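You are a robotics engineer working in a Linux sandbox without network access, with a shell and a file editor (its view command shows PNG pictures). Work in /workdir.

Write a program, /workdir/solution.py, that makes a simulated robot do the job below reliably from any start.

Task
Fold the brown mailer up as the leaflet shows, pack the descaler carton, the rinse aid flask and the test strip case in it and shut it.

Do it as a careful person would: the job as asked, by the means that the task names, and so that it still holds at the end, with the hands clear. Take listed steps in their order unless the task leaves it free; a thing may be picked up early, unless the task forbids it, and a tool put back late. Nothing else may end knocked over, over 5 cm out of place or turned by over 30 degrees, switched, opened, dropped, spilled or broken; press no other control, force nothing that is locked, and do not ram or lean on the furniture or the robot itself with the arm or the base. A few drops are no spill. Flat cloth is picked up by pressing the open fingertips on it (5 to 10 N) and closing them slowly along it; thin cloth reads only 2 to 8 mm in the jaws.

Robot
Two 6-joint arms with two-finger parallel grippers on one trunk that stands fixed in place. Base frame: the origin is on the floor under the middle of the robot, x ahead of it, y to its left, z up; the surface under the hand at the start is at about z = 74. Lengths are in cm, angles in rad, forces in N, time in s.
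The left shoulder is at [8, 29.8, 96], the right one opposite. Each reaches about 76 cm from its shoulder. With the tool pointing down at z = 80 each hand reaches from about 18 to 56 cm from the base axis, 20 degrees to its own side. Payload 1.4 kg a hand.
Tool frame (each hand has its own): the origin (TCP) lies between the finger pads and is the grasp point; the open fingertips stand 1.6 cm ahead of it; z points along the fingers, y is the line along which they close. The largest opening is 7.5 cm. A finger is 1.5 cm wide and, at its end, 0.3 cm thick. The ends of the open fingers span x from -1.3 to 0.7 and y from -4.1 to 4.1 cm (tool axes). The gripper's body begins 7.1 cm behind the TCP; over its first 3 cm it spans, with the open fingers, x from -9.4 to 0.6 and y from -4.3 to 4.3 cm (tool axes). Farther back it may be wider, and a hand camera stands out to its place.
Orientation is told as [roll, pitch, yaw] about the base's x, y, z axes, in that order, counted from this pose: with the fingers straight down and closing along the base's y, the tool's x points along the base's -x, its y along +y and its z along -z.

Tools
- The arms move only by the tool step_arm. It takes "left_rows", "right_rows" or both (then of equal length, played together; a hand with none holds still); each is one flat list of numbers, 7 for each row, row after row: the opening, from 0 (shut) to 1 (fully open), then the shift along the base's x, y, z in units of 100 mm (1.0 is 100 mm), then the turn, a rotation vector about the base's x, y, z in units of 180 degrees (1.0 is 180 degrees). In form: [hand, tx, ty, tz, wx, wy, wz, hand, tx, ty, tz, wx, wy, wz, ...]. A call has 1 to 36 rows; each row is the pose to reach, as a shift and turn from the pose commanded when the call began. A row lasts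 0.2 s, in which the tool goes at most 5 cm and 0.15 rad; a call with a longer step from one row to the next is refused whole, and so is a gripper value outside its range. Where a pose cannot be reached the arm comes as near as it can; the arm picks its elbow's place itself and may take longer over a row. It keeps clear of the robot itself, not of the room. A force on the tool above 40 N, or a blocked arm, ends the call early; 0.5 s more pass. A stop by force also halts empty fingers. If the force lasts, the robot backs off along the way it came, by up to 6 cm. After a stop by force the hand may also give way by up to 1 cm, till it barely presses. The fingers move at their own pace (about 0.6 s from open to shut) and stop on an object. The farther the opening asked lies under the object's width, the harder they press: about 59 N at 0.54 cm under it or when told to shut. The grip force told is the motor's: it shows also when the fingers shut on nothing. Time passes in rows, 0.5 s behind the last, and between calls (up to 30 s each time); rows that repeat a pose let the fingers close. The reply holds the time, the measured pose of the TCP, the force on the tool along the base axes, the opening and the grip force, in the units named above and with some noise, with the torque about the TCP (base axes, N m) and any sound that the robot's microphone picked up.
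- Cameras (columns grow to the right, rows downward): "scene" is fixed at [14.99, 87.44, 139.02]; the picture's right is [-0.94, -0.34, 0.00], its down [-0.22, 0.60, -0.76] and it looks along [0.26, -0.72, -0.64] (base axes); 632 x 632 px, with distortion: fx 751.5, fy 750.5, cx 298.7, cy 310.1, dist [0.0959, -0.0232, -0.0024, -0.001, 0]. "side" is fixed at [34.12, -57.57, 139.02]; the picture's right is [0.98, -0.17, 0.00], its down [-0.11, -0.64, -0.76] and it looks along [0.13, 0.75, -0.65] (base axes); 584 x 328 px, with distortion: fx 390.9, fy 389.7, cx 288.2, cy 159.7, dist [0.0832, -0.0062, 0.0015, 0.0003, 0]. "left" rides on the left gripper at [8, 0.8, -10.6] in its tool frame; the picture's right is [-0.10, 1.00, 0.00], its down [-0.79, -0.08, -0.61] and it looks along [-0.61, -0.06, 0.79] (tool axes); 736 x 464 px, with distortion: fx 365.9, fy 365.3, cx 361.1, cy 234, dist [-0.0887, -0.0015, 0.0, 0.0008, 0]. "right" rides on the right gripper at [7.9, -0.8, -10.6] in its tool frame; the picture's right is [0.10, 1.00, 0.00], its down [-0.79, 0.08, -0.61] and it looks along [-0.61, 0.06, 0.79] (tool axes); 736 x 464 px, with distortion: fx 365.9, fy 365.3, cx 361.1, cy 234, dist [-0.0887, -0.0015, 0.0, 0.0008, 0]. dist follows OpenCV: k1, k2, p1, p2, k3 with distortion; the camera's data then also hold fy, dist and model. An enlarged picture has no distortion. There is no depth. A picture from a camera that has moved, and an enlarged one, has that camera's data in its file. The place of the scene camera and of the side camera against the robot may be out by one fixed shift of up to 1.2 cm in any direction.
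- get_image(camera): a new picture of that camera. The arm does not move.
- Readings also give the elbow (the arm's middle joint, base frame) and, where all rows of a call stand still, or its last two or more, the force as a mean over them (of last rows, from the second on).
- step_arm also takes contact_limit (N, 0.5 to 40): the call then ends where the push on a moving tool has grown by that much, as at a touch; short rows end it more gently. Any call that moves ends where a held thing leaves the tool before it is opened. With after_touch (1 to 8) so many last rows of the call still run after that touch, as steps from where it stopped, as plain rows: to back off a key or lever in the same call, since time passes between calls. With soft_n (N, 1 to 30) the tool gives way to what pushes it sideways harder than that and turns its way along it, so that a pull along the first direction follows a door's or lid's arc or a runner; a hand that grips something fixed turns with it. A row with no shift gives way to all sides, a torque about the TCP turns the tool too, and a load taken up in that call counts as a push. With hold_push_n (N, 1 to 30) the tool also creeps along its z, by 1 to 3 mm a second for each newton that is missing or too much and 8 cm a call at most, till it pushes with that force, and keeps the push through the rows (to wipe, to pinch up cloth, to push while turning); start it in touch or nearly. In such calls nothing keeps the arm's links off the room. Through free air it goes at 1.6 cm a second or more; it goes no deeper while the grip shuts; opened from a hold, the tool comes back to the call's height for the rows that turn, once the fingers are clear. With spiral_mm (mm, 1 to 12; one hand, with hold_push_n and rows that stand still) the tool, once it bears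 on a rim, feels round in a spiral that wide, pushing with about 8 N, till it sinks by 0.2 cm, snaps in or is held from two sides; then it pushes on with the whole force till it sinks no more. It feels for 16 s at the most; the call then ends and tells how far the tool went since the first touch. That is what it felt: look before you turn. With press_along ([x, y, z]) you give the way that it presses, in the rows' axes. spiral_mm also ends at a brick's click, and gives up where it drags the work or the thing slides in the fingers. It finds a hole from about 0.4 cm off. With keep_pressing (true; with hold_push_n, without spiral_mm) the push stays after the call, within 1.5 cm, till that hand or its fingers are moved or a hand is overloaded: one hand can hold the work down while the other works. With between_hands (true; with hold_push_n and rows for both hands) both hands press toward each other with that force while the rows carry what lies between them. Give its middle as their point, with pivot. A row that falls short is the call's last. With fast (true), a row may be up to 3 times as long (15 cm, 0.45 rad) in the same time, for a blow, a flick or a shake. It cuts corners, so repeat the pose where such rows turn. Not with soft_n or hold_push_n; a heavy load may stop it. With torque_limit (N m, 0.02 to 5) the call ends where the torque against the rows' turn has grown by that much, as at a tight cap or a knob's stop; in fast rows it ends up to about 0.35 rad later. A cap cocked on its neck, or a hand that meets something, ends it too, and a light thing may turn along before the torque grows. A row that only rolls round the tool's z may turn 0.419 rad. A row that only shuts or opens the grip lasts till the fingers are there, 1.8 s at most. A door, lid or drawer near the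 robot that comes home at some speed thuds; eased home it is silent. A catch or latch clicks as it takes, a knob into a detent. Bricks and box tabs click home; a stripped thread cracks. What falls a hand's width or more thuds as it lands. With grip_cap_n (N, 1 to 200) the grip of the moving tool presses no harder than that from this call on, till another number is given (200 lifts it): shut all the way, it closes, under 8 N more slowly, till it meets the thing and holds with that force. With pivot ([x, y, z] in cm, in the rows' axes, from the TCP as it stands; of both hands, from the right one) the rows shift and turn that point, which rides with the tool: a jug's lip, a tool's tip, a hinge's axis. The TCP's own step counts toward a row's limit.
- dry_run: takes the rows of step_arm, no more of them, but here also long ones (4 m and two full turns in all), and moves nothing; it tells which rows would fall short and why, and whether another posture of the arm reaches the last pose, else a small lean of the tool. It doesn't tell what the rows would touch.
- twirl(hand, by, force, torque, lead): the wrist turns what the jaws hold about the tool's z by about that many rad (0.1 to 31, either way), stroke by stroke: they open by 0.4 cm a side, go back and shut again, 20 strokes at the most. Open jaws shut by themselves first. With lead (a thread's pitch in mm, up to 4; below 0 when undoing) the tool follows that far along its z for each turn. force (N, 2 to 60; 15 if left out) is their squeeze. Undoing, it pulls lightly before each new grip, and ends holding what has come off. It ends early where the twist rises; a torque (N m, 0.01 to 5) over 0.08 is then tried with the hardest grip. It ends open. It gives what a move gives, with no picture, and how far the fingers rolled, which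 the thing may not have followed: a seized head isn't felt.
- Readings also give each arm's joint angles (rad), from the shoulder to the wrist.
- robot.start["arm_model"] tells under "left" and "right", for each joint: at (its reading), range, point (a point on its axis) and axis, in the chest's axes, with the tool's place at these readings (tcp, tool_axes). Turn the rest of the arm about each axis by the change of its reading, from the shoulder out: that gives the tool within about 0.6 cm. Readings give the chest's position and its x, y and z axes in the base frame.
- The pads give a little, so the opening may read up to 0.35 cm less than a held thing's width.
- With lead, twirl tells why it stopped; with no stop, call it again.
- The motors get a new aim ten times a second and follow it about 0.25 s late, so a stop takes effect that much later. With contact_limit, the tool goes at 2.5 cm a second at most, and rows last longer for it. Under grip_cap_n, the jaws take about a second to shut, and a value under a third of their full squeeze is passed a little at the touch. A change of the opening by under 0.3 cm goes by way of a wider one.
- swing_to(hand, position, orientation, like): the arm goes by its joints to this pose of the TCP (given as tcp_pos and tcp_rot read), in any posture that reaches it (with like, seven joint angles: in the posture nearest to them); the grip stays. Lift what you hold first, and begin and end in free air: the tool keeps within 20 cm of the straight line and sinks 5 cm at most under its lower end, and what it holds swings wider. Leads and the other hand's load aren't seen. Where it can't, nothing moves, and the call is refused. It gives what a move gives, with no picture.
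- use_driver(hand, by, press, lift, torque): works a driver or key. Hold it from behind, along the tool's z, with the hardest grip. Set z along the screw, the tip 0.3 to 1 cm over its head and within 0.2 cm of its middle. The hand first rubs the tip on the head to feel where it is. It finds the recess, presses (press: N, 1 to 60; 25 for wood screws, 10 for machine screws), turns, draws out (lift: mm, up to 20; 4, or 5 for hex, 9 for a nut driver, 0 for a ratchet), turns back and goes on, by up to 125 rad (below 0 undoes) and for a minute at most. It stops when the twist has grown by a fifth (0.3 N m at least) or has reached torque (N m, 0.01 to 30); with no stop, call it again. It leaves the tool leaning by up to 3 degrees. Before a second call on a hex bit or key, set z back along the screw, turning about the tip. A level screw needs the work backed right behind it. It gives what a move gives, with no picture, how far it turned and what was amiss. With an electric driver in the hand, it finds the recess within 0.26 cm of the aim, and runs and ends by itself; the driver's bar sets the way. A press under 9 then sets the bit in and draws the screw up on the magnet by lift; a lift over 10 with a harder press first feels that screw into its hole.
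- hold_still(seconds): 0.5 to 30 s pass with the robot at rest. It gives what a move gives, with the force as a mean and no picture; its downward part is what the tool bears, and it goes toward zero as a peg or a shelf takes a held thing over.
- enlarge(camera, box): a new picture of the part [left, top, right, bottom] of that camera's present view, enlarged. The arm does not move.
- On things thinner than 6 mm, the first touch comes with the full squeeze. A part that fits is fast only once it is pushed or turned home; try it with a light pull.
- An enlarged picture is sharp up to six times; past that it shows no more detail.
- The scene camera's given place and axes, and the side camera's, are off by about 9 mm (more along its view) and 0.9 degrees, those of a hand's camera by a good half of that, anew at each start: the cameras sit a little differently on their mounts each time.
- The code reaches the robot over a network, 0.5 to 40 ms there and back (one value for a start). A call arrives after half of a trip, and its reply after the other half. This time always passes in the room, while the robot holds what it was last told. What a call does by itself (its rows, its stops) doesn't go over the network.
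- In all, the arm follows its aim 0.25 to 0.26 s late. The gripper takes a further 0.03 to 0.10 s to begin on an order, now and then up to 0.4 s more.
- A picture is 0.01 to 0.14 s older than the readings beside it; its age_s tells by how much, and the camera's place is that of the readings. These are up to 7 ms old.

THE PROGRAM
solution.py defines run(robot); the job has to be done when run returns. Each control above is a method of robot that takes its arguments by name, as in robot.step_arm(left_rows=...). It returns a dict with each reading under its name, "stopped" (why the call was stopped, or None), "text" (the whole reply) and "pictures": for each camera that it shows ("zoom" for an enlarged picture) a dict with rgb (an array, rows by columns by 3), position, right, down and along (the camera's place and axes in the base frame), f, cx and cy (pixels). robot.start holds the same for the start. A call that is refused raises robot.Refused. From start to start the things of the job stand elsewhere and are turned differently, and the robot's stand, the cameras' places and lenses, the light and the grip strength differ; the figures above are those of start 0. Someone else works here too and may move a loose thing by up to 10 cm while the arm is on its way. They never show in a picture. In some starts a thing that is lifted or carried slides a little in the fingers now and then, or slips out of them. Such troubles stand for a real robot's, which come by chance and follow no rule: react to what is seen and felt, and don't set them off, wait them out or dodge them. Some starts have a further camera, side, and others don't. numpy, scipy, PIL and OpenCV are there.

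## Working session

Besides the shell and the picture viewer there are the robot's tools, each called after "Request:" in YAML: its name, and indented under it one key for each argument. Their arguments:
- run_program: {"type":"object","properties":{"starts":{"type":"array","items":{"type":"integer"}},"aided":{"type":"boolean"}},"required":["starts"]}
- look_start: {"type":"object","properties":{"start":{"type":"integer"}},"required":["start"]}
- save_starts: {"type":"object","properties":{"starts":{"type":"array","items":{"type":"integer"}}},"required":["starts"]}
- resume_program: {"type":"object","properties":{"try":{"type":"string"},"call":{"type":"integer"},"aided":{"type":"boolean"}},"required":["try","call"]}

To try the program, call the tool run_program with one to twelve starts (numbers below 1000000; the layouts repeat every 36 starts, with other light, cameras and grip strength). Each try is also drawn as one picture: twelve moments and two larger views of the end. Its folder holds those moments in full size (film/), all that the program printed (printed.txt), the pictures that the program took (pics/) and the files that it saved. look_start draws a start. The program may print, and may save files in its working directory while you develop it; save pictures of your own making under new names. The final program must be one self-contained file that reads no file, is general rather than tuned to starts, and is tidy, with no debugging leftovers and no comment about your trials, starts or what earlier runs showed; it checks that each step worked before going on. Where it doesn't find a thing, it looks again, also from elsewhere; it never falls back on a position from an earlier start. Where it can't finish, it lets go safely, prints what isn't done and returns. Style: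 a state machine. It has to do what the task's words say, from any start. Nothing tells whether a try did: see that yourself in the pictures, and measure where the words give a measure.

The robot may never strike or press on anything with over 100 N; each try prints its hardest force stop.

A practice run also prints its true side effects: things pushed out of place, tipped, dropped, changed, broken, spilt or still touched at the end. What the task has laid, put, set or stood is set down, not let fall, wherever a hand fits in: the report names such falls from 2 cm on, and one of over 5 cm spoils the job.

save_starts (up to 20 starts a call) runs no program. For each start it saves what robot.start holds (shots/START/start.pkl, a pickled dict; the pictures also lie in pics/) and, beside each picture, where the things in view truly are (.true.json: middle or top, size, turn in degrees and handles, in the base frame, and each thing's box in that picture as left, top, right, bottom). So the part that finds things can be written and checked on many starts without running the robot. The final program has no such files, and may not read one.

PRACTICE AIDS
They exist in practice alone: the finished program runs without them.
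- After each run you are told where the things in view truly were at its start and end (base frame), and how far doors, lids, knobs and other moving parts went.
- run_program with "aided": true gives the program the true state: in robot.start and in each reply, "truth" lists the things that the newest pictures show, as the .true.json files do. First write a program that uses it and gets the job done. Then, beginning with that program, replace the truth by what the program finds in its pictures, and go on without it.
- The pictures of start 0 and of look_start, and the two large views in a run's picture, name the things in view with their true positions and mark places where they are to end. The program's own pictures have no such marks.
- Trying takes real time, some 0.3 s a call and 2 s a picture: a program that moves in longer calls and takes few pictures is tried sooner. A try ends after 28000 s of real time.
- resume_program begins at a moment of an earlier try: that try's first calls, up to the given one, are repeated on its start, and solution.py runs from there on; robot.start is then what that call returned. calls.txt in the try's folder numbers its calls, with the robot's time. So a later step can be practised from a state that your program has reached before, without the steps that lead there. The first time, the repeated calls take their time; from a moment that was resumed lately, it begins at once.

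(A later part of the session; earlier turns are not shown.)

```bash
cd /workdir; cat src/e_arm.py src/g_plan.py
```

```text
# ---------------------------------------------------------------------- arms

FRICTION = vec(0.25, 1.3, 0.9, 0.9, 0.6, 0.6) * DEG
NEAR_ENOUGH = vec(0.06, 0.08, 0.08, 0.15, 0.15, 0.4) * DEG
LARGEST_BIAS = vec(2, 2, 2, 5, 5, 3) * DEG
FULL_GRIP = 200


def rows_between(start, end, step, swing):
    """The number of rows in which no row moves more than `step`, turns more than `swing` or adds over 4 N."""
    needs = (norm(end.place - start.place) / step, norm(turn_of(end.axes @ start.axes.T)) / swing,
             norm(end.force - start.force) / 4)
    return max(1, int(np.ceil(max(needs) - 1e-6)))


def subdivided(starts, paths, step, swing):
    """The hands' paths, cut into rows that are played together."""
    rows, last = {hand: [] for hand in paths}, dict(starts)
    for poses in zip(*paths.values()):
        count = max(rows_between(last[hand], pose, step, swing) for hand, pose in zip(paths, poses))
        for hand, pose in zip(paths, poses):
            rows[hand] += [last[hand].toward(pose, (i + 1) / count) for i in range(count)]
            last[hand] = pose
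    return rows


class Arm:
    """Turns the poses that a hand is to take into orders that allow for its soft, rubbing joints."""

    def __init__(self, hand):
        self.hand = hand
        self.goal = self.told = None
        self.cap = self.told_cap = FULL_GRIP
        self.lag = np.array([-FRICTION, FRICTION])
        self.heading, self.bias = np.zeros(6), np.zeros(6)

    def order(self, offsets):
        q = joints_for(self.hand, self.goal)
        q = q + joint_torques(self.hand, q, self.goal) / STIFFNESS + self.bias - offsets
        q += self.lag.mean(0) + (self.lag[1] - self.lag[0]) / 2 * self.heading
        return pose_at(self.hand, np.clip(q, LOWER + 0.003, UPPER - 0.003), self.goal.width)

    def advance(self, pose, offsets):
        moved = joints_for(self.hand, pose) - joints_for(self.hand, self.goal)
        self.heading = np.clip(self.heading + np.clip(moved / (0.15 * DEG), -1, 1), -1, 1)
        self.goal = pose
        return self.order(offsets)

    def learn(self, before, after):
        """Notes how far each joint trails its order; `before` and `after` are readings around a free move."""
        trail = joints_for(self.hand, self.told) - after
        for j in np.flatnonzero((np.abs(self.heading) > 0.99) & (np.abs(trail) < 2.5 * DEG)):
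            side, sign = int(self.heading[j] > 0), self.heading[j]
            if (after[j] - before[j]) * sign > 0.1 * DEG or (trail[j] - self.lag[side, j]) * sign > 0:
                self.lag[side, j] += 0.6 * (trail[j] - self.lag[side, j])


class Arms:
    """Both arms and the cameras, in true coordinates."""

    def __init__(self, robot):
        self.robot = robot
        self.reading = robot.start
        self.calibration = Calibration()
        self.arm = {hand: Arm(hand) for hand in HANDS}
        self.clicks, self.slipped = 0, False

    def read_joints(self, hand):
        return np.delete(self.reading[hand + '_joint angles'], 2)

    def joints(self, hand):
        return self.read_joints(hand) + self.calibration.offsets[hand]

    def width(self, hand):
        return self.reading[hand + '_gripper_width']

    def pose(self, hand):
        return pose_at(hand, self.joints(hand), self.width(hand))

    def goal(self, hand):
        return self.arm[hand].goal

    def error(self, hand):
        return self.goal(hand).place - self.pose(hand).place

    def call(self, control, **arguments):
        try:
            self.reading = getattr(self.robot, control)(**arguments)
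        except self.robot.Refused as refusal:
            raise Setback(f'a call was refused: {refusal}') from refusal
        self.clicks += self.reading['text'].count('click')

    def wait(self, seconds):
        self.call('hold_still', seconds=seconds)

    def restart(self, hand, width):
        """Orders the arm to the pose that it reads, so that its order is known again, and makes that its goal."""
        arm, place, turned = self.arm[hand], self.reading[hand + '_tcp_pos'], self.reading[hand + '_tcp_rot']
        arm.told = Pose(place, Rotation.from_euler('xyz', turned).as_matrix() @ DOWN, min(width, FULL_WIDTH))
        self.relax(hand)
        self.call('swing_to', hand=hand, position=list(place), orientation=list(turned),
                  like=list(self.reading[hand + '_joint angles']))

    def relax(self, hand):
        """Makes the pose that the hand is in its goal, without load."""
        arm = self.arm[hand]
        arm.goal = pose_at(hand, np.clip(self.joints(hand), LOWER + 0.01, UPPER - 0.01), arm.told.width)
        arm.heading, arm.bias = np.zeros(6), np.zeros(6)

    def play(self, paths, step=2.5, swing=6.0, hold=0, free=False):
        """Moves the hands along their paths; `hold` repeats the last row and `free` says that nothing is touched."""
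        rows = subdivided({hand: self.goal(hand) for hand in paths}, paths, step, swing)
        if any(joint_room(joints_for(hand, pose)) < -0.03 for hand in rows for pose in rows[hand]):
            raise Setback('a pose is out of reach')
        before = {hand: self.read_joints(hand) for hand in rows}
        for hand, poses in rows.items():
            rows[hand] = [self.arm[hand].advance(pose, self.calibration.offsets[hand]) for pose in poses]
            rows[hand] += rows[hand][-1:] * hold
        self.send(rows)
        for hand in rows if free else ():
            self.arm[hand].learn(before[hand], self.read_joints(hand))

    def send(self, rows):
        """Sends orders, and takes them up again where a call ends only because something left the fingers."""
        while any(rows.values()):
            rows = subdivided({hand: self.arm[hand].told for hand in rows}, rows, 4.8, 8.3)
            arguments = {'grip_cap_n': arm.cap for arm in map(self.arm.get, rows) if arm.cap != arm.told_cap}
            for hand, poses in rows.items():
                told = self.arm[hand].told
                arguments[hand + '_rows'] = [float(value) for pose in poses[:36] for value in (
                    min(1.0, max(0.0, pose.width / FULL_WIDTH)), *((pose.place - told.place) / 10),
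                    *(turn_of(pose.axes @ told.axes.T) / 180))]
            self.call('step_arm', **arguments)
            for hand, poses in rows.items():
                self.arm[hand].told, self.arm[hand].told_cap = poses[:36][-1], self.arm[hand].cap
            done = self.after_stop(rows) if self.reading['stopped'] or 'out of reach' in self.reading['text'] else 36
            rows = {hand: poses[done:] for hand, poses in rows.items()}

    def after_stop(self, rows):
        """A stop voids both arms' orders.  Returns the number of rows that need not be sent again."""
        stopped, slip = self.reading['stopped'], re.search(r'stopped in row (\d+).*left the tool', self.reading['text'])
        if not slip:
            for hand in HANDS if stopped else rows:
                self.restart(hand, self.arm[hand].told.width if hand not in rows else self.width(hand))
            raise Setback('an arm was stopped' if stopped else 'an arm fell short')
        done, self.slipped = int(slip.group(1)) - 1, True
        for hand, arm in self.arm.items():
            kept = arm.told, arm.goal, arm.heading, arm.bias
            self.restart(hand, rows[hand][done].width if hand in rows else arm.told.width)
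            order, arm.goal, arm.heading, arm.bias = kept
            if hand not in rows and norm(arm.goal.force) > 0:
                self.send({hand: [order]})
        return done

    def settle(self, hand, tolerance=0.15):
        """Brings a free hand to its goal against the joints' friction."""
        arm = self.arm[hand]
        for _ in range(4):
            if norm(self.error(hand)) < tolerance:
                break
            before = self.read_joints(hand)
            off = joints_for(hand, arm.goal) - self.joints(hand)
            arm.heading = np.where(np.abs(off) > NEAR_ENOUGH, np.sign(off), arm.heading / 2)
            self.send({hand: [arm.order(self.calibration.offsets[hand])] * 2})
            arm.learn(before, self.read_joints(hand))

    def trim(self, hand, gain):
        """Allows in later orders for a part of what a loaded hand is off its goal."""
        arm = self.arm[hand]
        off = joints_for(hand, arm.goal) - self.joints(hand)
        arm.bias = np.clip(arm.bias + gain * off, -LARGEST_BIAS, LARGEST_BIAS)

    def view(self, camera):
        """A camera's picture with its true pose and the robot masked."""
        view = View(self.robot.get_image(camera=camera)['pictures'][camera])
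        if camera in HANDS:
            view.hand, view.joints = camera, self.read_joints(camera)
            view.place, view.axes = self.calibration.camera(camera, view.joints)
        view.mask_robot(camera, {hand: self.pose(hand) for hand in HANDS}, {hand: self.joints(hand) for hand in HANDS}, 4)
        return view



# ------------------------------------------------------------------ planning

Choice = namedtuple('Choice', 'score hand move swept')
HAND_GAP = 3.5
LIFTED = 5.5
HANDLES = ('front', 'right wing', 'left wing')
BUILDING_PLACE = Frame(39.5, 0, -90)


def ranked(options, frame, mailer, skip=()):
    """Of options (hand, move, cost) in a frame, those that the arms can do, best first."""
    choices = []
    for hand, move, cost in options:
        score, swept = ease(hand, frame.poses(key_poses(move)))
        if score > 0:
            choices.append(Choice(score - cost - max(0, 0.5 - mailer.room(swept, skip)) / 2, hand, move, swept))
    return sorted(choices, key=lambda choice: -choice.score)


def best(choices, what):
    if not choices:
        raise Setback(f'no hand can {what}')
    return choices[0]


def paired(workers, holders, frame, across=0 * X):
    """The best pair of a working and a holding hand that keep clear of each other, in a list.

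    A holder does best where it is not set off from the worker in the direction `across`.
    """
    top, found = -np.inf, []
    for hand in HANDS:
        others = [holder for holder in holders if holder.hand != hand]
        bodies = np.array([balls(other.hand, frame.pose(other.move['press'][0])) for other in others]).reshape(-1, 4)
        merits = vec(*(other.score for other in others))
        places = vec(*(other.move['press'][0].place @ across for other in others))
        for worker in (worker for worker in workers if worker.hand == hand and others):
            scores = np.minimum(worker.score, merits) + 0.2 * (worker.score + merits)
            if scores.max() <= top:
                break
            apart = (cdist(bodies[:, :3], worker.swept[:, :3]) - worker.swept[:, 3]).min(1) - bodies[:, 3]
            room = apart.reshape(len(others), -1).min(1)
            scores -= np.abs(places - worker.move['down'][0].place @ across) / 25 + np.maximum(0, 6 - room) / 5
            scores[room < HAND_GAP] = -np.inf
            if scores.max() > top:
                top, found = scores.max(), [(worker, others[scores.argmax()])]
    return found


def plan_sightings(hand, target, count=6):
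    """Poses from which a hand's camera sees the table round a target, as unlike one another as may be."""
    ahead = (target - arm_base(hand)) * (1, 1, 0)
    distance, ahead = norm(ahead), ahead / norm(ahead)
    target = target - np.clip(distance - 40, 0, 14) * ahead
    poses = [gazing(target - back * turn(Z, swing) @ ahead + up * Z, target)
             for swing, back, up in product((-85, -45, 0, 45, 85), (7, 14, 21, 28), (20, 26))]
    poses = [pose for pose in poses if ease(hand, [pose])[0] > 0.5]
    joints, chosen = np.array([joints_for(hand, pose) for pose in poses]), [0]
    while len(chosen) < min(count, len(poses)):
        chosen.append(cdist(joints, joints[chosen]).min(1).argmax())
    return [poses[i] for i in sorted(chosen, key=lambda i: joints[i, 5])]


def flap_approaches(flap):
    """The hands, the places along a flap and the sides for the gripper's tail from which it may be worked."""
    across = cross(Z, FLAPS[flap][1])
    return product(HANDS, (-7, -3.5, 3.5, 7) if flap == 'front' else (0,), (across, -across))


def plan_prying(mailer, flap):
    options = ((hand, prying(flap, along, tail, lean, top), abs(lean) / 60 + (30 - top) / 12)
               for hand, along, tail in flap_approaches(flap) for lean, top in product((-14, 0, 12, 22, 30), (26, 30)))
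    return best(ranked(options, mailer.frame, mailer, [flap]), 'lift the ' + flap)


def plan_holding(mailer, hands, spots, width=FULL_WIDTH, push=25):
    options = ((hand, holding(spot, turn(Z, angle) @ X, lean, width, push), abs(lean) / 200)
               for hand, spot, angle, lean in product(hands, spots, range(0, 360, 45), (-20, 0, 15, 24, 32)))
    return ranked(options, mailer.frame, mailer)


def plan_wedging(mailer, flap):
    """A hand that folds the front wall or a wing, and one that holds the panel next to it."""
    outward = FLAPS[flap][1]
    if flap == 'front':
        top, push, spots = 150, 25, product((-7, -3.5, 0, 3.5, 7), (-1, 1))
    else:
        top, push, spots = 168, 18, product(vec(-3, -5.5, -7.8) * outward[0], (14.5, 17.5, 20))
    options = ((hand, wedging(flap, along, tail, lean, tilt, mailer[flap], top),
                abs(lean) / 100 + max(0, 20 - tilt + 12 * (tilt > 22)) / 50)
               for hand, along, tail in flap_approaches(flap) for lean, tilt in product((-15, 0, 15, 28), (0, 10, 20, 25, 32)))
    workers = ranked(options, mailer.frame, mailer, [name for name in NAMES if flap in name])
    holders = plan_holding(mailer, sorted({OTHER[worker.hand] for worker in workers}), spots, push=push)
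    return best(paired(workers, holders, mailer.frame, cross(Z, outward)), 'fold the ' + flap)


def first_flap(mailer):
    """The flap that is best folded where the blank lies, to serve as its handle."""
    def merit(flap):
        try:
            choices = plan_prying(mailer, flap), *plan_wedging(mailer.folded({flap: 10}), flap)
        except Setback:
            return -9
        return min(choice.score for choice in choices) + 0.4 * (flap == 'front')

    if mailer['front'] > LIFTED or merit('front') > 0.65:
        return 'front'
    return next((flap for flap in HANDLES if mailer[flap] > LIFTED), None) or max(HANDLES, key=merit)


def plan_cranking(mailer):
    workers = ranked((('right', cranking(lean), abs(lean - 20) / 80) for lean in (8, 16, 24, 32)),
                     mailer.frame, mailer, ['right wing', 'lid'])
    holders = ranked((('left', holding(CRANK_HOLD, turn(Z, angle) @ X, 30, 0.6, 29, 0.13 * Y), 0) for angle in (5, 15)),
                     mailer.frame, mailer.folded({'back': 135, 'lid': -126}))
    return best(paired(workers, holders, mailer.frame), 'fold the back wall')


def carrying_frames(mailer, goal, far):
    """The frames on the mailer's way to a goal, bent toward the robot where it would reach beyond x = far."""
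    count = int(max(abs(wrap(goal.yaw - mailer.frame.yaw)) / 6, norm(goal.origin - mailer.frame.origin) / 1.5)) + 2
    frames = [mailer.frame.toward(goal, part) for part in np.linspace(0, 1, count)]
    reach = [np.vstack(mailer.moved(frame).outline())[:, 0].max() for frame in frames]
    far = max(far, reach[0], reach[-1])
    return [Frame(frame.origin[0] - max(0, x - far), frame.origin[1], frame.yaw) for frame, x in zip(frames, reach)]


def plan_carrying(mailer, frames):
    """The grip on a standing flap that carries the mailer farthest along the frames, and those that it passes."""
    plans = []
    for flap in [flap for flap in HANDLES if mailer[flap] > 65]:
        ways = product((-4, 4), [mailer[flap]]) if flap == 'front' else product([0], (mailer[flap], 90))
        for hand, (along, angle), end, lean in product(HANDS, ways, (1, -1), (0, 15, 30, -15)):
            move = flap_gripping(mailer, flap, along, angle, end, lean)
            option = (hand, move, abs(lean) / 60 + 0.3 * (flap != 'front'))
            passed = list(takewhile(bool, (ranked([option], frame, mailer.moved(frame), [flap, 'lid']) for frame in frames)))
            if len(passed) > 1:
                swept = np.vstack([choices[0].swept for choices in passed[::3] + passed[-1:]])
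                plans.append((Choice(min(choices[0].score for choices in passed), hand, move, swept), frames[:len(passed)]))
    return best(sorted(plans, key=lambda plan: -len(plan[1]) - 3 * plan[0].score), 'move the mailer')


def cells(points):
    return (points[..., :2] - GRID[0, 0, :2]) / CELL


def room_map(shapes):
    """For each cell of the grid, the distance to the nearest of some convex shapes."""
    canvas = np.ones(GRID.shape[:2], np.uint8)
    for corners in shapes:
        cv2.fillConvexPoly(canvas, cv2.convexHull((cells(corners) * 8).astype(np.int32)), 0, shift=3)
    return np.minimum(cv2.distanceTransform(canvas, cv2.DIST_L2, 5) * CELL, 50)


def item_rim(name, frame):
    """Points round an item, with room for the flask's cap."""
    half = ITEMS[name][0] / 2 + 1.9 * X * name.endswith('flask')
    return frame.points(np.array(list(product((-1, -0.5, 0, 0.5, 1), (-1, 1), (0,)))) * half)


class Table:
    """The part of the table that may be used, as a map of the distance from its border."""

    def __init__(self, views, shapes):
        corners = np.vstack(shapes)
        low, high = corners.min(0), corners.max(0)
        self.far = max(60, high[0])
        self.flat_place = Frame(np.clip(self.far - 29, 31.5, 38.5), 0, -90)
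        votes = sum(bare_table(view, GRID.reshape(-1, 3)) for view in views).reshape(GRID.shape[:2])
        usable = ((votes > 0) | (room_map(shapes) < 2.5)).astype(np.uint8)
        usable = cv2.morphologyEx(usable, cv2.MORPH_CLOSE, np.ones((3, 3)))
        usable &= ((GRID >= (max(18, low[0] - 4), low[1] - 8, 0)) & (GRID <= (self.far, max(34, high[1] + 2), 99))).all(2)
        self.room = cv2.distanceTransform(usable, cv2.DIST_L2, 5) * CELL

    def working_room(self, blank, flap):
        """For each cell, how far it lies outside what the blank and the hands will need if this flap is folded first."""
        carried = blank.folded({flap: 90})
        swept = [corners for frame in carrying_frames(carried, self.flat_place, self.far) for corners in carried.moved(frame).outline()]
        worked = (blank.outline([flap]) + Mailer(self.flat_place).outline(['left wing', 'right wing'])
                  + Mailer(BUILDING_PLACE).outline(['left inner', 'right inner'] + ['front'] * (flap != 'front')))
        return np.minimum(room_map(swept + carried.moved(BUILDING_PLACE).outline()) - 1.5, room_map(worked) - 4.2)


def in_the_way(name, frame, room):
    return lookup(room, cells(item_rim(name, frame))[None]).min() < 0


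def plan_packing(name, frame, mailer, floor):
    """Grips on an item from which it can be laid in the box, each with its path from beside the box into it."""
    plans = []
    options = [(hand, item_grip(name, end, lean), abs(lean - 12) / 60) for hand, end, lean in product(HANDS, (1, -1), (10, 18, 27))]
    for choice in ranked(options, frame, mailer):
        grip, k = choice.move['shut'][0], SIGN[choice.hand]
        laid = grip.turned(turn(Z, 0 if grip.axes[0, 0] * k > 0 else 180), shift=vec(0, 0.5, floor))
        laying = {'beside': [laid.shifted(vec(k * 18, 0, 3.2 - floor))],
                  'over': [laid.shifted(vec(k * x, 0, 9 - floor)) for x in (17, 0)], 'down': [laid.raised(0.3)]}
        plans += [(choice._replace(score=min(choice.score, end.score)), end)
                  for end in ranked([(choice.hand, laying, 0)], mailer.frame, mailer, NAMES)]
    return sorted(plans, key=lambda plan: -plan[0].score)


def free_spots(name, frame, table, room, others):
    """Frames on the table, out of the way and apart from other items, nearest first."""
    room = np.minimum(np.minimum(room, table.room - 0.5), room_map(others) - 4)
    centres = GRID[::3, ::3].reshape(-1, 3)
    spots = []
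    for yaw in range(0, 180, 30):
        rims = centres[:, None] + item_rim(name, Frame(0, 0, yaw)) - TABLE * Z
        for centre, spare in zip(centres, lookup(room, cells(rims)).min(1)):
            if spare > 0:
                spots.append((norm(centre - frame.origin) - 3 * min(spare, 2), Frame(*centre[:2], yaw)))
    return [spot for _, spot in sorted(spots, key=lambda spot: spot[0])]


def plan_picking(name, frame, mailer):
    options = [(hand, item_grip(name, end, lean, skew, along), abs(lean) / 100 + abs(skew) / 40 + along / 4)
               for hand, end, lean, skew, along in product(HANDS, (1, -1), (-20, 0, 15, 30, 44), (0, 14, -14), (0, 1))]
    return ranked(options, frame, mailer)


def plan_shifting(name, grips, spots):
    """Of these grips and spots, a pair with which an item can be set down and be packed later; or None."""
    grips = [grip for hand in HANDS for grip in [grip for grip in grips if grip.hand == hand][:4]]
    for spot, grip, flip in product(spots[:500], sorted(grips, key=lambda grip: -grip.score), (0, 180)):
        goal = Frame(*spot.origin[:2], spot.yaw + flip)
        if ease(grip.hand, goal.poses(key_poses(grip.move)))[0] > 0.3:
            if any(plan[0].score > 0.3 for plan in plan_packing(name, spot, Mailer(BUILDING_PLACE), CARD)):
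                return grip, goal
    return None


def plan_dragging(name, frame, mailer):
    """A pull that brings an item nearer to an arm."""
    options = []
    for hand, aside, slope in product(HANDS, (0, 20, -20, 40, -40), (48, 55, 65)):
        inward = (arm_base(hand) - frame.origin) * (1, 1, 0)
        toward = frame.axes.T @ turn(Z, aside) @ inward / norm(inward)
        distance = np.clip(norm(inward) - 44, 5, 16)
        passed = frame.points(np.outer(np.linspace(0, distance, 4), toward))
        blocked = max(0, 5 - mailer.distances(passed).min())
        options.append((hand, dragging(name, toward, slope, distance), abs(aside) / 80 + blocked / 3 + norm(inward) / 30))
    return best(ranked(options, frame, mailer), 'reach the ' + name)
```

```bash
cd /workdir; grep -n "def " dev/p5.py; sed -n '/def side_point/,/^def [a-z]*(/p' dev/p5.py | head -30; sed -n '/def roll/,/^def [a-z]*(/p' dev/p5.py; cat dev/e26.py
```

```text
5:def way(o,a): return o*cs(a)+Z*sn(a)
6:def W(tip,z,tail,g=0,f=(0,0,0),jaw=None,lean=0):
10:def world(F,path): return [(F.c+F.R@p,F.R@R,g,A(*F.R@w[:3],*F.R@w[3:])) for p,R,g,w in path]
11:def turned(path,about,Q,shift=0): return [(about+Q@(p-about)+shift,Q@R,g,A(*Q@w[:3],*Q@w[3:])) for p,R,g,w in path]
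12:def loaded(w,f,m=(0,0,0)): return w[0],w[1],w[2],A(*f,*m)
13:def opened(w,g): return w[0],w[1],g,w[3]
14:def drawn(w,d,g=None): return w[0]-d*w[1][:,2],w[1],w[2] if g is None else g,np.zeros(6)
15:def raised(w,d,g=None): return w[0]+d*Z,w[1],w[2] if g is None else g,np.zeros(6)
18:def balls(h,p,R,g,q=None):
24:def gap(B,C): return (np.linalg.norm(B[:,None,:3]-C[None,:,:3],axis=2)-B[:,None,3]-C[None,:,3]).min()
25:def room(B): return min((np.hypot(np.maximum(B[:-3,0]-15,0),np.maximum(B[:-3,2]-89,0))-B[:-3,3]).min(),(B[10:,2]-B[10:,3]).min()-74)
26:def ease(h,path):
34:def pry(H,o,L,tail,lean,top=28,N=21):
36:    def w(a,width,up=0,f=0,edge=0):
41:def wedge(H,o,L,tail,lean,t,top,k,a0=10,pre=5.5,rest=88):
43:    def w(a,r,width,f=(0,0,0),up=0,t=t): return W(H+way(o,a)*r+(0.15+up)*Z+0.15*way(o,a-90)*min(1,a/60),-way(o,90-t),tail,width/7.5,f,o,lean)
44:    def at(a):
52:def holder(P,tail,lean,tilt=0,g=1,f=25):
55:def clamp(P,z,tail,lean): return W(P,z,tail,0,lean=lean)
56:def flat(m): return [w for part in m.values() for w in part]
57:def ends(m): return [w for part in m.values() for w in (part[0],part[len(part)//2],part[-1])]
60:def ranked(F,options):
66:def plan_pry(F,name,hands=HANDS):
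69:def plan_wedge(F,name,top,spots,hands=HANDS):
83:    def __init__(s,robot):
85:    def look(s,h=None):
89:    def note(s): s.ang.update({n:t['now'] for n,t in things(s.G.r).items() if 'now' in t})
90:    def mark(s,tag,h=None):
93:    def shot(s,cams=('side',),at=(0,5,5),rad=22):
96:    def move(s,h,path,**k): return s.G.play(**{h:world(s.F,path)},**k)
97:    def wait(s,t): s.G.r=s.robot.hold_still(seconds=t)
98:    def park(s,h):
100:    def over(s,h,w,z=87):
102:    def hold(s,h,m):
104:    def let_go(s,h): s.move(h,s.held.pop(h)['leave'],step=1.5)
105:    def pry(s,name,hands=HANDS):
110:    def wedge(s,name,top,spots,hands=HANDS,wait=10):
116:    def carry(s,h,grip,c,yaw):
120:def ear(k,j,wall0=84,wall=89):
123:    def w(e,g=0,m=0,wall=wall,e_at=None,r=3.4,out=0):
129:def side_point(k,a,b,r):
131:def roll(k,lean=22):
133:    def w(a,b,r,t,width,f=(0,0,0),back=0): return W(side_point(k,a,b,r)+back*o,-way(o,90-t),Y,width/7.5,f,-o,lean)
134:    def edge(a,b,bite,pre):
141:def do_ear(s,k,j):
144:def do_side(s,k):
def side_point(k,a,b,r):
    o=k*X; return A(k*9.82,-0.4,0.15)+6.91*way(o,a)+0.68*way(o,a+b/2)+r*way(o,a+b)+0.15*way(o,a+b-90)
def roll(k,lean=22):
def roll(k,lean=22):
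    o=k*X
    def w(a,b,r,t,width,f=(0,0,0),back=0): return W(side_point(k,a,b,r)+back*o,-way(o,90-t),Y,width/7.5,f,-o,lean)
    def edge(a,b,bite,pre):
        return W(side_point(k,a,b,6.89)+0.3*o-bite*way(o,70),-way(o,58),Y,0,-pre*way(o,a+b/2)+1.5*way(o,a+b+90),-o,lean)
    start=W(A(k*25.5,-0.4,0.4),-way(o,58),Y,0,lean=lean)
    return dict(over=[raised(start,6),start],meet=[edge(0,11,0.9,2.5)],lift=[edge(8,18,0.9,3),edge(16,24,1.0,2.5),edge(26,30,1.8,2),edge(36,36,3.2,1)],
      curl=[w(46,44,3.3,33,0,-2.5*o,0.3),w(60,50,3.3,35,0,-3*o,0.3),w(74,58,3.3,38,3,3*way(o,215),0.2),w(84,72,3.3,38,7.5,3*way(o,225)),w(90,88,3.3,36,7.5,3*way(o,240))],
      home=[w(91,90,3.3,34,4.5,-2*Z)],down=[w(91,b,3.3,t,(0.68*sn(b/2)+3.3*sn(b)-0.15*cs(b)+0.1)/cs(t)-0.35,-f*Z) for b,t,f in ((110,26,3),(130,17,3),(150,8,2),(168,2,1))],
      shut=[w(90,180,3.5,0,0.98),opened(w(90,180,3.5,0,0.98),0)],leave=[opened(w(90,180,3.5,0,0.98),0.35),raised(w(90,180,3.5,0,0.98),8,0.35)])
def do_ear(s,k,j):
    h=HAND[k]; m=ear(k,j,s.ang['back wall' if j>0 else 'front wall']); s.over(h,m['over'][0],90); s.move(h,m['over'],hold=1,free=True); s.G.settle(h); s.move(h,m['shut'],hold=3); s.mark('ear held',h)
    s.move(h,m['fold'][:6],turn=0.13); s.mark('ear half',h); s.move(h,m['fold'][6:],turn=0.13); s.mark('ear over',h); s.wait(6.5+1.5*j); s.move(h,m['back'],turn=0.13); s.mark('ear back',h); s.move(h,m['leave']); s.mark('ear free')
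def do_side(s,k):
    h=HAND[k]; m=roll(k); s.over(h,m['over'][0],88); s.move(h,m['over'],hold=1,free=True); s.G.settle(h); s.move(h,m['meet'],step=0.5,hold=1); s.mark('met',h)
    for part in ('lift','curl','home','down'):
        for w in m[part]: s.move(h,[w],step=1); s.mark(part,h)
    s.move(h,m['shut'],hold=4); s.mark('shut',h); s.shot(at=(0,0,4),rad=16); s.move(h,m['leave'],hold=1); s.mark('left')
def fork(k,x,z,t,width,f=(0,0,0),g=None):
    """outer fingertip at (x,z), tool tilted outward by t"""
    o=k*X; p,R,gg,_=W(A(k*x,-0.4,z),-way(o,90-t),Y,width/7.5,jaw=o,lean=22); f=A(k*f[0],0,f[2])
    return p,R,gg if g is None else g,A(*f,*np.cross((A(k*9.4,-0.4,7)-p)/100,f))
def lead(k,x,z,t,width,f=(0,0,0)): return fork(k,x+width*cs(t),z-width*sn(t),t,width,f)
def side3(s,k):
    h=HAND[k]; m=roll(k); s.over(h,m['over'][0],88); s.move(h,m['over'],hold=1,free=True); s.G.settle(h); s.move(h,m['meet'],step=0.5,hold=1); s.mark('met',h)
    s.move(h,m['lift'],step=1); fine(s,'lift',h)
    s.move(h,[lead(k,18,6.5,45,3),lead(k,17,6.5,45,3)]); fine(s,'open',h)
    for x,z,f in ((15,7.0,(-2,0,0)),(12,8.5,(-2.5,0,0)),(9.3,8.6,(-3,0,-1)),(8.5,8.3,(-5,0,-4)),(7.9,7.9,(-4,0,-6))): s.move(h,[lead(k,x,z,45,3,f)],step=1); fine(s,'push',h)
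    checkpoint(s,'home%d'%k)
    for z,f in ((5,8),(4.2,10),(3.5,14),(3.3,20),(3.2,27)): s.move(h,[fork(k,10,z,45,3,(-2,0,-f))],step=1); fine(s,'down %d'%f,h)
    s.wait(6); fine(s,'held',h); checkpoint(s,'pressed%d'%k)
    s.move(h,[fork(k,10,3.9,42,3.6,(-1,0,-3))],hold=1); fine(s,'eased',h)
    s.move(h,[fork(k,10,3.6,20,3.6,(-1,0,-2)),fork(k,10,3.0,0,3.2)]); fine(s,'upright',h); checkpoint(s,'upright%d'%k)
    s.move(h,[fork(k,10,2.6,0,2.0,(0,0,-2))]); fine(s,'2.0',h)
    s.move(h,[fork(k,10,2.4,0,1.0,(0,0,-6),0)],hold=2); fine(s,'shut',h)
    s.move(h,[fork(k,10,2.4,0,1.0,g=wd/7.5) for wd in (0.45,0.6,0.7,0.8,0.87,0.94,1.0,1.07,1.15,1.3,1.6)]); fine(s,'ramp',h)
    s.move(h,[fork(k,10.7,2.4,0,2.6),fork(k,10.7,9.5,0,2.6)]); fine(s,'left',h); checkpoint(s,'caught%d'%k)
def work(s):
    k=-1; h='left'
    side3(s,k); s.park(h); s.let_go('right'); s.park('right'); s.look('all'); s.mark('side'); checkpoint(s,'side2')
def run(robot): work(begin(robot))
```

```bash
cd /workdir; cat dev/hooks.py; cat dev/build.py; cat dev/lg; ls runs | tail -5; ls runs/064_start7
```

```text
# ================================================================ dev harness
import base64, io, pickle, sys, zlib, traceback, time
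np.set_printoptions(precision=2, suppress=True, linewidth=200)
OLD = {n: 'brown mailer ' + {'front': 'front wall', 'back': 'back wall', 'tuck': 'tuck flap'}.get(n, n).replace(' wing', ' lid wing').replace(
    'outer', 'outer wall').replace(' top', ' wall top').replace('inner', 'inner wall') for n in NAMES[1:]}
SHORT = {n: ''.join(w[0] for w in n.split()) if ' ' in n else {'front': 'F', 'back': 'B', 'lid': 'L', 'tuck': 'K'}[n] for n in NAMES[1:]}
OPT = dict(override=True, extra=True, stop=None, until=None)


class Tap:
    def __init__(s, robot):
        s._r, s.n, s.start, s.Refused, s.truth, s.fresh, s.t = robot, 0, robot.start, robot.Refused, {}, set(), 0
        s.pics = 0
        s.take(robot.start)

    def take(s, r):
        s.t = r.get('t', s.t)
        s.fresh = set()
        for thing in r.get('truth') or ():
            s.truth[thing['name']] = dict(thing, at=s.n); s.fresh.add(thing['name'])
        return r

    def __getattr__(s, k):
        f = getattr(s._r, k)
        def call(**kw):
            s.n += 1
            s.pics += k in ('get_image', 'enlarge')
            return s.take(f(**kw))
        return call


class Freezer(pickle.Pickler):
    def persistent_id(self, o):
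        return o.__name__ if isinstance(o, type) and globals().get(o.__name__) is o and o.__name__ in ('Pose', 'Frame', 'Mailer', 'Arm', 'Calibration', 'Table') else None


class Thawer(pickle.Unpickler):
    def persistent_load(self, name):
        return globals()[name]


def freeze(o):
    b = io.BytesIO(); Freezer(b).dump(o); return zlib.compress(b.getvalue())


def thaw(b):
    return Thawer(io.BytesIO(zlib.decompress(b))).load()


def shape_text(angles, only=None):
    return ' '.join('%s%.0f' % (SHORT[n], a) for n, a in angles.items() if abs(a) > 2.4 and (only is None or n in only))


def mailer_text(m):
    return '(%.1f %.1f %.0f) ' % (*m.frame.origin[:2], m.frame.yaw) + shape_text({n: m[n] for n in NAMES[1:]})


class Halt(Exception):
    pass


class Dev(Job):
    def __init__(self, robot):
        super().__init__(Tap(robot))
        self.shift_xy, self.shown = np.zeros(3), {}
        self.file = open(OPT.get('log', 'log.txt'), 'w')

    def log(self, *a, loud=False):
        print('%4d t%4.0f' % (self.robot.n, self.robot.t), *a, file=self.file, flush=True)
        if loud:
            print('%d t%.0f' % (self.robot.n, self.robot.t), *a)

    def true_mailer(self):
        T = self.robot.truth
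        if 'brown mailer' not in T:
            return None
        m = T['brown mailer']
        return Mailer(Frame(*(vec(*m['centre'][:2]) + self.shift_xy[:2]), m['yaw']), [0] + [T.get(OLD[n], {}).get('now', 0) for n in NAMES[1:]])

    def changes(self):
        T, out = self.robot.truth, []
        for n in NAMES[1:]:
            if OLD[n] in self.robot.fresh and abs(T[OLD[n]]['now'] - self.shown.get(n, 0)) > 1.5:
                self.shown[n] = T[OLD[n]]['now']; out.append('%s%.0f' % (SHORT[n], self.shown[n]))
        for n in ('brown mailer', *ITEMS):
            if n in self.robot.fresh:
                now = vec(*T[n]['centre'], T[n]['yaw'] / 7, T[n].get('tilt', 0) / 7)
                if norm(now - self.shown.get(n, 0)) > 0.25:
                    self.shown[n] = now; out.append('%s%s y%.0f t%.0f' % (n.split()[-1], T[n]['centre'], T[n]['yaw'], T[n].get('tilt', 0)))
        return ' '.join(out)

    def caller(self):
        names = [(f.name, f.lineno) for f in traceback.extract_stack()[:-2]]
        names = [x for x in names[[x[0] for x in names].index('step') + 2:] if x[0] not in ('play', 'do', 'look')] if any(x[0] == 'step' for x in names) else names[-2:]
        return '>'.join(x[0] for x in names[-2:]) + (':%d' % (names[0][1] % 1000) if names else '')

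    def hand_text(self, h):
        a = self.mailer.frame.axes.T if self.mailer else np.eye(3)
        return '%s e%s F%s w%.2f' % (h[0], np.round(a @ self.error(h), 1), np.round(a @ self.reading[h + '_force']), self.width(h))

    def call(self, control, **arguments):
        super().call(control, **arguments)
        for l in self.reading['text'].split('\n'):
            if any(w in l for w in ('stopped', 'heard', 'out of reach', 'sound')):
                self.log('   **', l.replace('; the commanded pose is now the measured one', ''))

    def play(self, paths, **manner):
        try:
            super().play(paths, **manner)
        finally:
            self.log('  ', self.caller(), *[self.hand_text(h) for h in paths], '|', self.changes())

    def settle(self, hand, *a):
        super().settle(hand, *a); self.log('   settle', self.hand_text(hand), '|', self.changes())

    def wait(self, seconds):
        super().wait(seconds); self.log('   wait', seconds, '|', self.changes())

    def view(self, camera):
        view = super().view(camera); view.call, view.camera = self.robot.pics - 1, camera
        return view

    def record(self, kind, **data):
        data.update(kind=kind, calibration=self.calibration, truth=self.robot.truth, shift=self.shift_xy, n=self.robot.n, where=self.caller(),
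                    reading={k: v for k, v in self.reading.items() if k not in ('pictures', 'truth')})
        open('%s_%04d.pkl' % (kind, self.robot.n), 'wb').write(freeze(data))

    def look(self, cameras, reach=1.0):
        guess, shapes, first, failed = self.mailer, self.shapes, self.robot.pics, None
        extra = [c for c in ('scene', *HANDS) if c not in cameras] if OPT['extra'] and self.robot.truth else []
        for c in extra:
            self.robot.get_image(camera=c)
        t0 = time.process_time()
        try:
            super().look(cameras, reach)
        except Setback as e:
            failed = e
        self.record('look', cameras=list(cameras), calls=dict(zip([*extra, *cameras], range(first, first + 9))), guess=guess, shapes=shapes, reach=reach, result=self.mailer, first=first)
        true = self.true_mailer()
        self.log('  look', self.caller(), 'FAILED' if failed else '', mailer_text(self.mailer), 'cpu %.1f' % (time.process_time() - t0))
        if true is not None:
            off = {n: self.mailer[n] - true[n] for n in NAMES[1:]}
            d = true.frame.local(self.mailer.frame.origin)
            bad = bool(failed) or not true.frame.near(self.mailer.frame, 0.8, 3.5) or max(abs(v) for n, v in off.items() if not n.endswith(('top', 'inner'))) > 9 or any(
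                abs(off[h + ' top'] + off[h + ' inner']) > (5 if true[h + ' inner'] < 20 else 15) for h in HANDS)
            self.log('       off (%.2f %.2f %.1f)' % (d[0], d[1], wrap(self.mailer.frame.yaw - true.frame.yaw)), shape_text(off), 'OVERRIDE' * (bad and OPT['override']), '|', self.changes())
            if bad and OPT['override']:
                near = true.frame.near(self.mailer.frame, 0.8, 3.5) and not failed
                self.mailer, self.shapes, failed = true.moved(self.mailer.frame) if near else true, [], None
        if failed:
            raise failed

    def survey(self):
        super().survey()
        true = self.true_mailer()
        c = self.calibration
        self.log('  offsets', *[c.offsets[h] / DEG for h in HANDS], 'mounts', *[c.mounts[h] for h in HANDS])
        self.log('  mailer', mailer_text(self.mailer), 'items', {k[:4]: '%.1f %.1f %.0f' % (*f.origin[:2], f.yaw) for k, f in self.items.items()}, 'flat', self.table.flat_place.origin)
        if true is not None:
            self.shift_xy = self.shift_xy + self.mailer.frame.origin - true.frame.origin
            self.log('  shift', self.shift_xy, 'yaw %.1f' % wrap(self.mailer.frame.yaw - true.frame.yaw), 'true items', {k[:4]: (self.robot.truth[k]['centre'], self.robot.truth[k]['yaw']) for k in ITEMS if k in self.robot.truth})

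    def checkpoint(self, name, state):
        data = {k: v for k, v in self.__dict__.items() if k not in ('robot', 'file', 'reading')}
        open('cp_%04d_%s.pkl' % (self.robot.n, name.replace(' ', '_')), 'wb').write(freeze(dict(data=data, state=state, n=self.robot.n, t=self.robot.t, truth=self.robot.truth)))

    def step(self, state):
        if state[0] not in ('inspect', 'recover'):
            if state[0] == OPT['stop'] or OPT['until'] and self.robot.t > OPT['until']:
                self.checkpoint(' '.join(state), state)
                raise Halt(state)
            self.story.append('%s@%.0f' % (state[0][:5] + ''.join('.' + ''.join(w[0] for w in s.split()) for s in state[1:]), self.robot.t))
        self.checkpoint(' '.join(state), state)
        self.log('STATE', *state)
        after = super().step(state)
        if after == ('recover',):
            self.log('SETBACK'); self.story.append('!')
        return after


def run(robot):
    job, state = Dev(robot), ('survey',)
    job.story = []
    if STATE:
        saved = thaw(base64.b64decode(STATE))
        job.__dict__.update(saved['data'])
        job.robot.n, state, job.story = saved['n'], OPT.get('state', saved['state']), []
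        job.robot.truth = {**saved['truth'], **job.robot.truth}
        job.visits[state] -= 1
        if 'left_joint angles' not in job.reading:
            job.wait(0.5)
    try:
        job.work(state)
    except Halt as e:
        print('halted', e)
    except Exception:
        traceback.print_exc(file=sys.stdout); traceback.print_exc(file=job.file)
    print(*job.story, 'end t%.0f' % job.robot.t)
    job.log('END', *job.story)
"""build.py [final] | [opt=value ...] [run checkpoint] [+extra]"""
import sys,glob,base64,os
args=sys.argv[1:]
parts=[open(f).read().strip('\n') for f in sorted(glob.glob('/workdir/src/*.py'))]
code='\n\n\n'.join(parts)+'\n'
if args[:1]!=['final']:
    opts=[a for a in args if '=' in a]; extra=[a[1:] for a in args if a[0]=='+']; rest=[a for a in args if '=' not in a and a[0]!='+']
    code+=open('/workdir/dev/hooks.py').read()+''.join(open('/workdir/dev/%s.py'%e).read() for e in extra)+'OPT.update(%s)\n'%', '.join(opts); st=''
    if rest:
        fs=sorted(glob.glob('/workdir/runs/%s*/cp_*%s*.pkl'%(rest[0],rest[1]))); assert len(fs)==1,fs
        st=base64.b64encode(open(fs[0],'rb').read()).decode(); print('try',fs[0].split('/')[-2],'call',int(fs[0].split('/')[-1].split('_')[1]))
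    code+='STATE = %r\n'%st
open('/workdir/solution.py','w').write(code); compile(code,'solution.py','exec'); print(len(code.split('\n')),'lines')
#!/bin/bash
# lg RUN [from] [to] [more-grep-v]
awk -v a=${2:-0} -v b=${3:-99999} '$1>=a && $1<=b' /workdir/runs/$1*/log.txt | grep -v "settle\|>reach\|>park${4:+\|$4}" | sed 's/  */ /g; s/\. / /g; s/\.\]/]/g; s/\[ /[/g; s/-0 /0 /g; s/ | $//; s/^ //' | cut -c1-170
062_start7
063_start7
064_start1
064_start3
064_start7
calls.txt
cp_0000_survey.pkl
cp_0033_inspect.pkl
cp_0036_shift_test_strip_case.pkl
cp_0048_inspect.pkl
cp_0052_shift_descaler_carton.pkl
cp_0067_inspect.pkl
cp_0071_pry_front.pkl
cp_0080_recover.pkl
cp_0081_inspect.pkl
cp_0085_pry_front.pkl
cp_0095_inspect.pkl
cp_0099_fold_front.pkl
cp_0123_inspect.pkl
cp_0128_carry.pkl
cp_0143_inspect.pkl
cp_0147_pry_right_wing.pkl
cp_0160_inspect.pkl
cp_0164_fold_right_wing.pkl
cp_0186_inspect.pkl
cp_0191_pry_left_wing.pkl
cp_0202_inspect.pkl
cp_0206_fold_left_wing.pkl
cp_0226_inspect.pkl
cp_0231_crank.pkl
cp_0252_inspect.pkl
cp_0257_carry.pkl
cp_0272_inspect.pkl
cp_0276_twist_ears_right.pkl
cp_0309_inspect.pkl
cp_0314_twist_ears_left.pkl
cp_0347_inspect.pkl
cp_0352_pry_right_inner.pkl
cp_0362_inspect.pkl
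cp_0366_roll_right.pkl
cp_0399_inspect.pkl
cp_0404_roll_right.pkl
cp_0435_inspect.pkl
cp_0440_roll_right.pkl
cp_0475_inspect.pkl
cp_0480_roll_right.pkl
cp_0510_inspect.pkl
cp_0515_carry.pkl
cp_0529_inspect.pkl
cp_0533_roll_right.pkl
cp_0562_inspect.pkl
film
film.png
log.txt
look_0036.pkl
look_0052.pkl
look_0071.pkl
look_0075.pkl
look_0085.pkl
look_0089.pkl
look_0099.pkl
look_0103.pkl
look_0113.pkl
look_0128.pkl
look_0133.pkl
look_0147.pkl
look_0151.pkl
look_0164.pkl
look_0168.pkl
look_0178.pkl
look_0191.pkl
look_0195.pkl
look_0206.pkl
look_0210.pkl
look_0220.pkl
look_0231.pkl
look_0235.pkl
look_0245.pkl
look_0257.pkl
look_0262.pkl
look_0276.pkl
look_0280.pkl
look_0287.pkl
look_0299.pkl
look_0314.pkl
look_0318.pkl
look_0325.pkl
look_0339.pkl
look_0352.pkl
look_0356.pkl
look_0366.pkl
look_0370.pkl
look_0381.pkl
look_0404.pkl
look_0408.pkl
look_0418.pkl
look_0440.pkl
look_0444.pkl
look_0455.pkl
look_0480.pkl
look_0484.pkl
look_0494.pkl
look_0515.pkl
look_0520.pkl
look_0533.pkl
look_0537.pkl
look_0546.pkl
look_0567.pkl
pics
printed.txt
solution.py
```

```bash
cd /workdir; sed -n 6,9p dev/p5.py; dev/lg 064_start7 340 402; grep -h "met\|lift\|open\|push\|down" runs/045*/printed.txt | head -20; grep -h "met\|lift\|open\|push" runs/044*/printed.txt | head
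```

```text
def W(tip,z,tail,g=0,f=(0,0,0),jaw=None,lean=0):
    """waypoint in the box frame; jaw: direction of the finger whose tip is placed"""
    R=aim(z,tail)@Ry(-lean); off=A(0.6*np.clip(lean/8,-1,1),0 if jaw is None else np.sign(R[:,1]@jaw)*3.75*g,1.6)
    return A(*tip)-R@off,R,g,A(*f,*np.cross(R@off/100,f))
340 t 531 twist_ears>begin:18 l e[0.1 0.1 0.2] F[1 0 2] w3.42
342 t 534 twist_ears>shut_on:19 l e[-0.1 0 -0.1] F[0 -2 0] w0.22 | lfe29 ro-2
343 t 540 twist_ears:21 l e[0.2 -0.2 -0.6] F[1 2 3] w0.21 | F91 lfe153 ro1
344 t 545 wait 5.0
345 t 548 twist_ears:23 l e[0.1 0 -0.2] F[1 3 1] w0.20 | lfe93
346 t 550 twist_ears>let_go:24 l e[-0.1 -0.2 0.2] F[0 0 -0] w1.93 | F87 lfe90
347 t 553 twist_ears>let_go:25 r e[0.1 -0.2 0.2] F[0 -1 -1] w7.48
347 t 553 STATE inspect
352 t 562 look inspect:855 (39.4 0.7 -91) F87 B78 L-84 lfe88 lbe89 lw102 rfe89 rbe85 rw84 cpu 0.3
352 t 562 off (-0.28 0.30 0.9)
352 t 562 STATE pry right inner
356 t 566 look pry>begin:959 (39.3 0.3 -91) F86 B78 L-84 lfe88 lbe89 lw102 rfe89 rbe84 rw84 cpu 0.1
356 t 566 off (0.05 0.23 1.0)
357 t 568 pry>begin:959 r e[0 0.1 0.1] F[1 0 2] w7.48
359 t 571 pry:961 r e[-0.5 0.4 0.2] F[-1 0 25] w7.47
360 t 572 pry:963 r e[-0.4 0.4 0.1] F[1 -1 24] w6.59
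361 t 576 pry:964 r e[-0.1 0.5 0.1] F[1 -2 21] w6.43 | ri33
362 t 579 pry>let_go:965 r e[-0.3 -0.1 0.2] F[-2 2 -1] w7.51 | ri12
362 t 579 STATE inspect
366 t 582 look inspect:855 (39.5 0.2 -91) F87 B77 L-83 lfe88 lbe90 lw102 rfe88 rbe84 rw84 ri12 cpu 0.2
366 t 582 off (-0.06 0.41 0.8)
366 t 582 STATE roll right
370 t 586 look hold>begin:33 (39.0 0.2 -92) F87 B76 L-83 lfe88 lbe89 lw101 rfe88 rbe84 rw84 ri12 cpu 0.1
370 t 586 off (-0.00 -0.11 0.3)
371 t 587 hold>begin:33 l e[0.2 0.1 0.2] F[0 0 1] w3.01
376 t 592 hold>shut_on:33 l e[0.1 -0.1 0.1] F[1 2 0] w0.23
377 t 594 roll>hold:33 l e[0.3 1 0.3] F[0 -1 13] w0.23 | B92 lbe86 mailer[38.7, -0.2, 74.1] y-88 t0
381 t 597 look roll>begin:36 (39.1 0.2 -87) F86 B91 L-82 lfe88 lbe89 lw101 rfe89 rbe83 rw84 ri11 cpu 0.1
381 t 597 off (0.04 0.44 1.1) lbe3
382 t 599 roll>begin:36 r e[0.1 0.2 0 ] F[1 1 2] w0.01
385 t 602 roll:39 r e[0.3 0.4 0.2] F[5 1 -1] w0.01
386 t 609 roll:40 r e[-0.3 1.4 1.5] F[1 0 16] w3.15 | rfe81 rt4 ri55
387 t 616 wait 6
388 t 618 roll:42 r e[0.6 0.1 -0.1] F[2 -3 -0] w3.27 | rfe91 rbe92
389 t 620 roll:44 r e[0.4 0.3 -0.1] F[3 -1 8] w0.46 | mailer[38.8, 0.1, 74.2] y-88 t0
390 t 621 roll:46 r e[0.4 0.4 -0.1] F[0 0 13] w0.50
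391 t 623 roll:47 r e[0.2 0.2 0.9] F[2 -1 12] w0.58
392 t 627 roll>let_go:48 r e[-0.1 -0.1 0.5] F[0 0 -1] w2.84 | rfe89 rbe90
393 t 628 roll:50 r e[0 -0.3 -0.9] F[0 0 1] w0.02
397 t 633 roll:52 r e[-2.4 3.8 4.2] F[1 1 1] w0.02
398 t 635 roll:53 r e[-0.2 0.1 0.4] F[1 -1 -2] w0.02
399 t 638 roll>let_go:56 l e[-0.1 -0.1 0.1] F[0 -1 -1] w2.23 | B79 lbe88 rbe85 mailer[39.1, -0.3, 74.1] y-90 t0
399 t 638 STATE inspect
met       t631 [39.3, -0.7, 74.1] y-84.0 t0 BW=91 FW=84 LIW=12 L=-87 RBE=90 RFE=90 RIW=89 ROW=90 RWT=90 | e [-0.19 -0.01 -0.21] w [-0.  1.  0.] F [-5.  3. -1.] g 0.0 39.5
lift      t634 O23.9 T15.3 I51.7 tab x16.55 z10.44 BW 90.8 FW 84.3 e [-0.32  0.03 -0.16] F [-2.  0. -1.] g 0.0 39.3
open      t635 O25.5 T8.9 I39.3 tab x18.60 z10.29 BW 90.8 FW 84.3 e [ 0.79 -0.01  0.63] F [-3.  0.  2.] g 2.94 0.2
push      t636 O52.5 T6.8 I30.3 tab x14.42 z13.28 BW 90.8 FW 84.3 e [-0.26  0.38 -0.08] F [-2.  0. -2.] g 2.99 0.0
push      t638 O75.5 T5.3 I27.1 tab x9.49 z14.23 BW 90.8 FW 84.3 e [-0.5   0.27 -0.4 ] F [-1. -0. -2.] g 2.99 0.0
push      t639 O90.4 T9.0 I33.1 tab x4.89 z12.94 BW 90.8 FW 84.3 e [-0.46  0.33 -0.22] F [-4. -3.  3.] g 2.99 0.0
push      t640 O90.4 T21.8 I46.6 tab x2.93 z10.24 BW 90.8 FW 84.3 e [-0.3   0.41  0.03] F [-5. -2.  4.] g 2.99 0.1
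push      t640 O90.4 T39.8 I46.6 tab x2.28 z7.97 BW 90.8 FW 84.3 e [-0.12  0.47  0.17] F [-4. -2.  6.] g 3.0 1.9
down 8    t641 O89.3 T64.6 I53.9 tab x3.05 z4.07 BW 90.8 FW 84.3 e [0.02 0.5  0.45] F [-1.  1.  5.] g 3.0 1.7
down 10   t642 O88.4 T92.1 I45.6 tab x4.44 z1.96 BW 90.8 FW 84.3 e [0.05 0.58 0.65] F [-0.  1.  8.] g 3.03 3.3
down 14   t643 O88.5 T94.2 I43.8 tab x4.46 z1.90 BW 90.8 FW 84.3 e [0.03 0.7  0.31] F [-6. -2. 20.] g 3.12 9.6
down 20   t644 O88.7 T95.6 I45.1 tab x4.70 z1.65 BW 90.8 FW 84.8 e [0.21 1.05 0.74] F [-4. -3. 25.] g 3.14 16.4
down 27   t645 O88.7 T96.6 I45.1 tab x4.80 z1.56 BW 90.8 FW 85.1 e [0. 0. 0.] F [-4. -3. 28.] g 3.14 16.2
met       t631 [39.3, -0.7, 74.1] y-84.0 t0 BW=91 FW=84 LIW=12 L=-87 RBE=90 RFE=90 RIW=89 ROW=90 RWT=90 | e [-0.19 -0.04 -0.13] w [0. 1. 0.] F [-5.  2. -1.] g 0.0 39.5
lift      t634 O24.6 T15.3 I49.7 tab x16.67 z10.52 BW 90.8 FW 84.3 e [-0.25  0.01 -0.19] F [-2.  1. -1.] g 0.0 39.3
open      t636 O46.0 T6.6 I31.8 tab x15.72 z12.69 BW 90.8 FW 84.3 e [0.62 0.27 0.63] F [-1. -0.  1.] g 6.49 0.2
push      t637 O70.6 T7.0 I32.2 tab x9.87 z13.97 BW 90.8 FW 84.3 e [-0.45  0.55  0.07] F [-2. -2.  2.] g 6.49 0.1
push      t638 O87.8 T7.5 I33.0 tab x5.65 z13.27 BW 90.8 FW 84.3 e [-0.45  0.47 -0.09] F [-1. -2.  2.] g 6.49 0.0
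push      t640 O90.4 T14.8 I47.7 tab x3.31 z10.93 BW 90.8 FW 84.3 e [-0.42  0.33 -0.14] F [-4. -2.  3.] g 6.48 0.1
push      t641 O90.4 T17.3 I62.4 tab x2.61 z8.92 BW 90.8 FW 84.3 e [-0.15  0.23 -0.15] F [-6. -3.  4.] g 6.49 1.3
```

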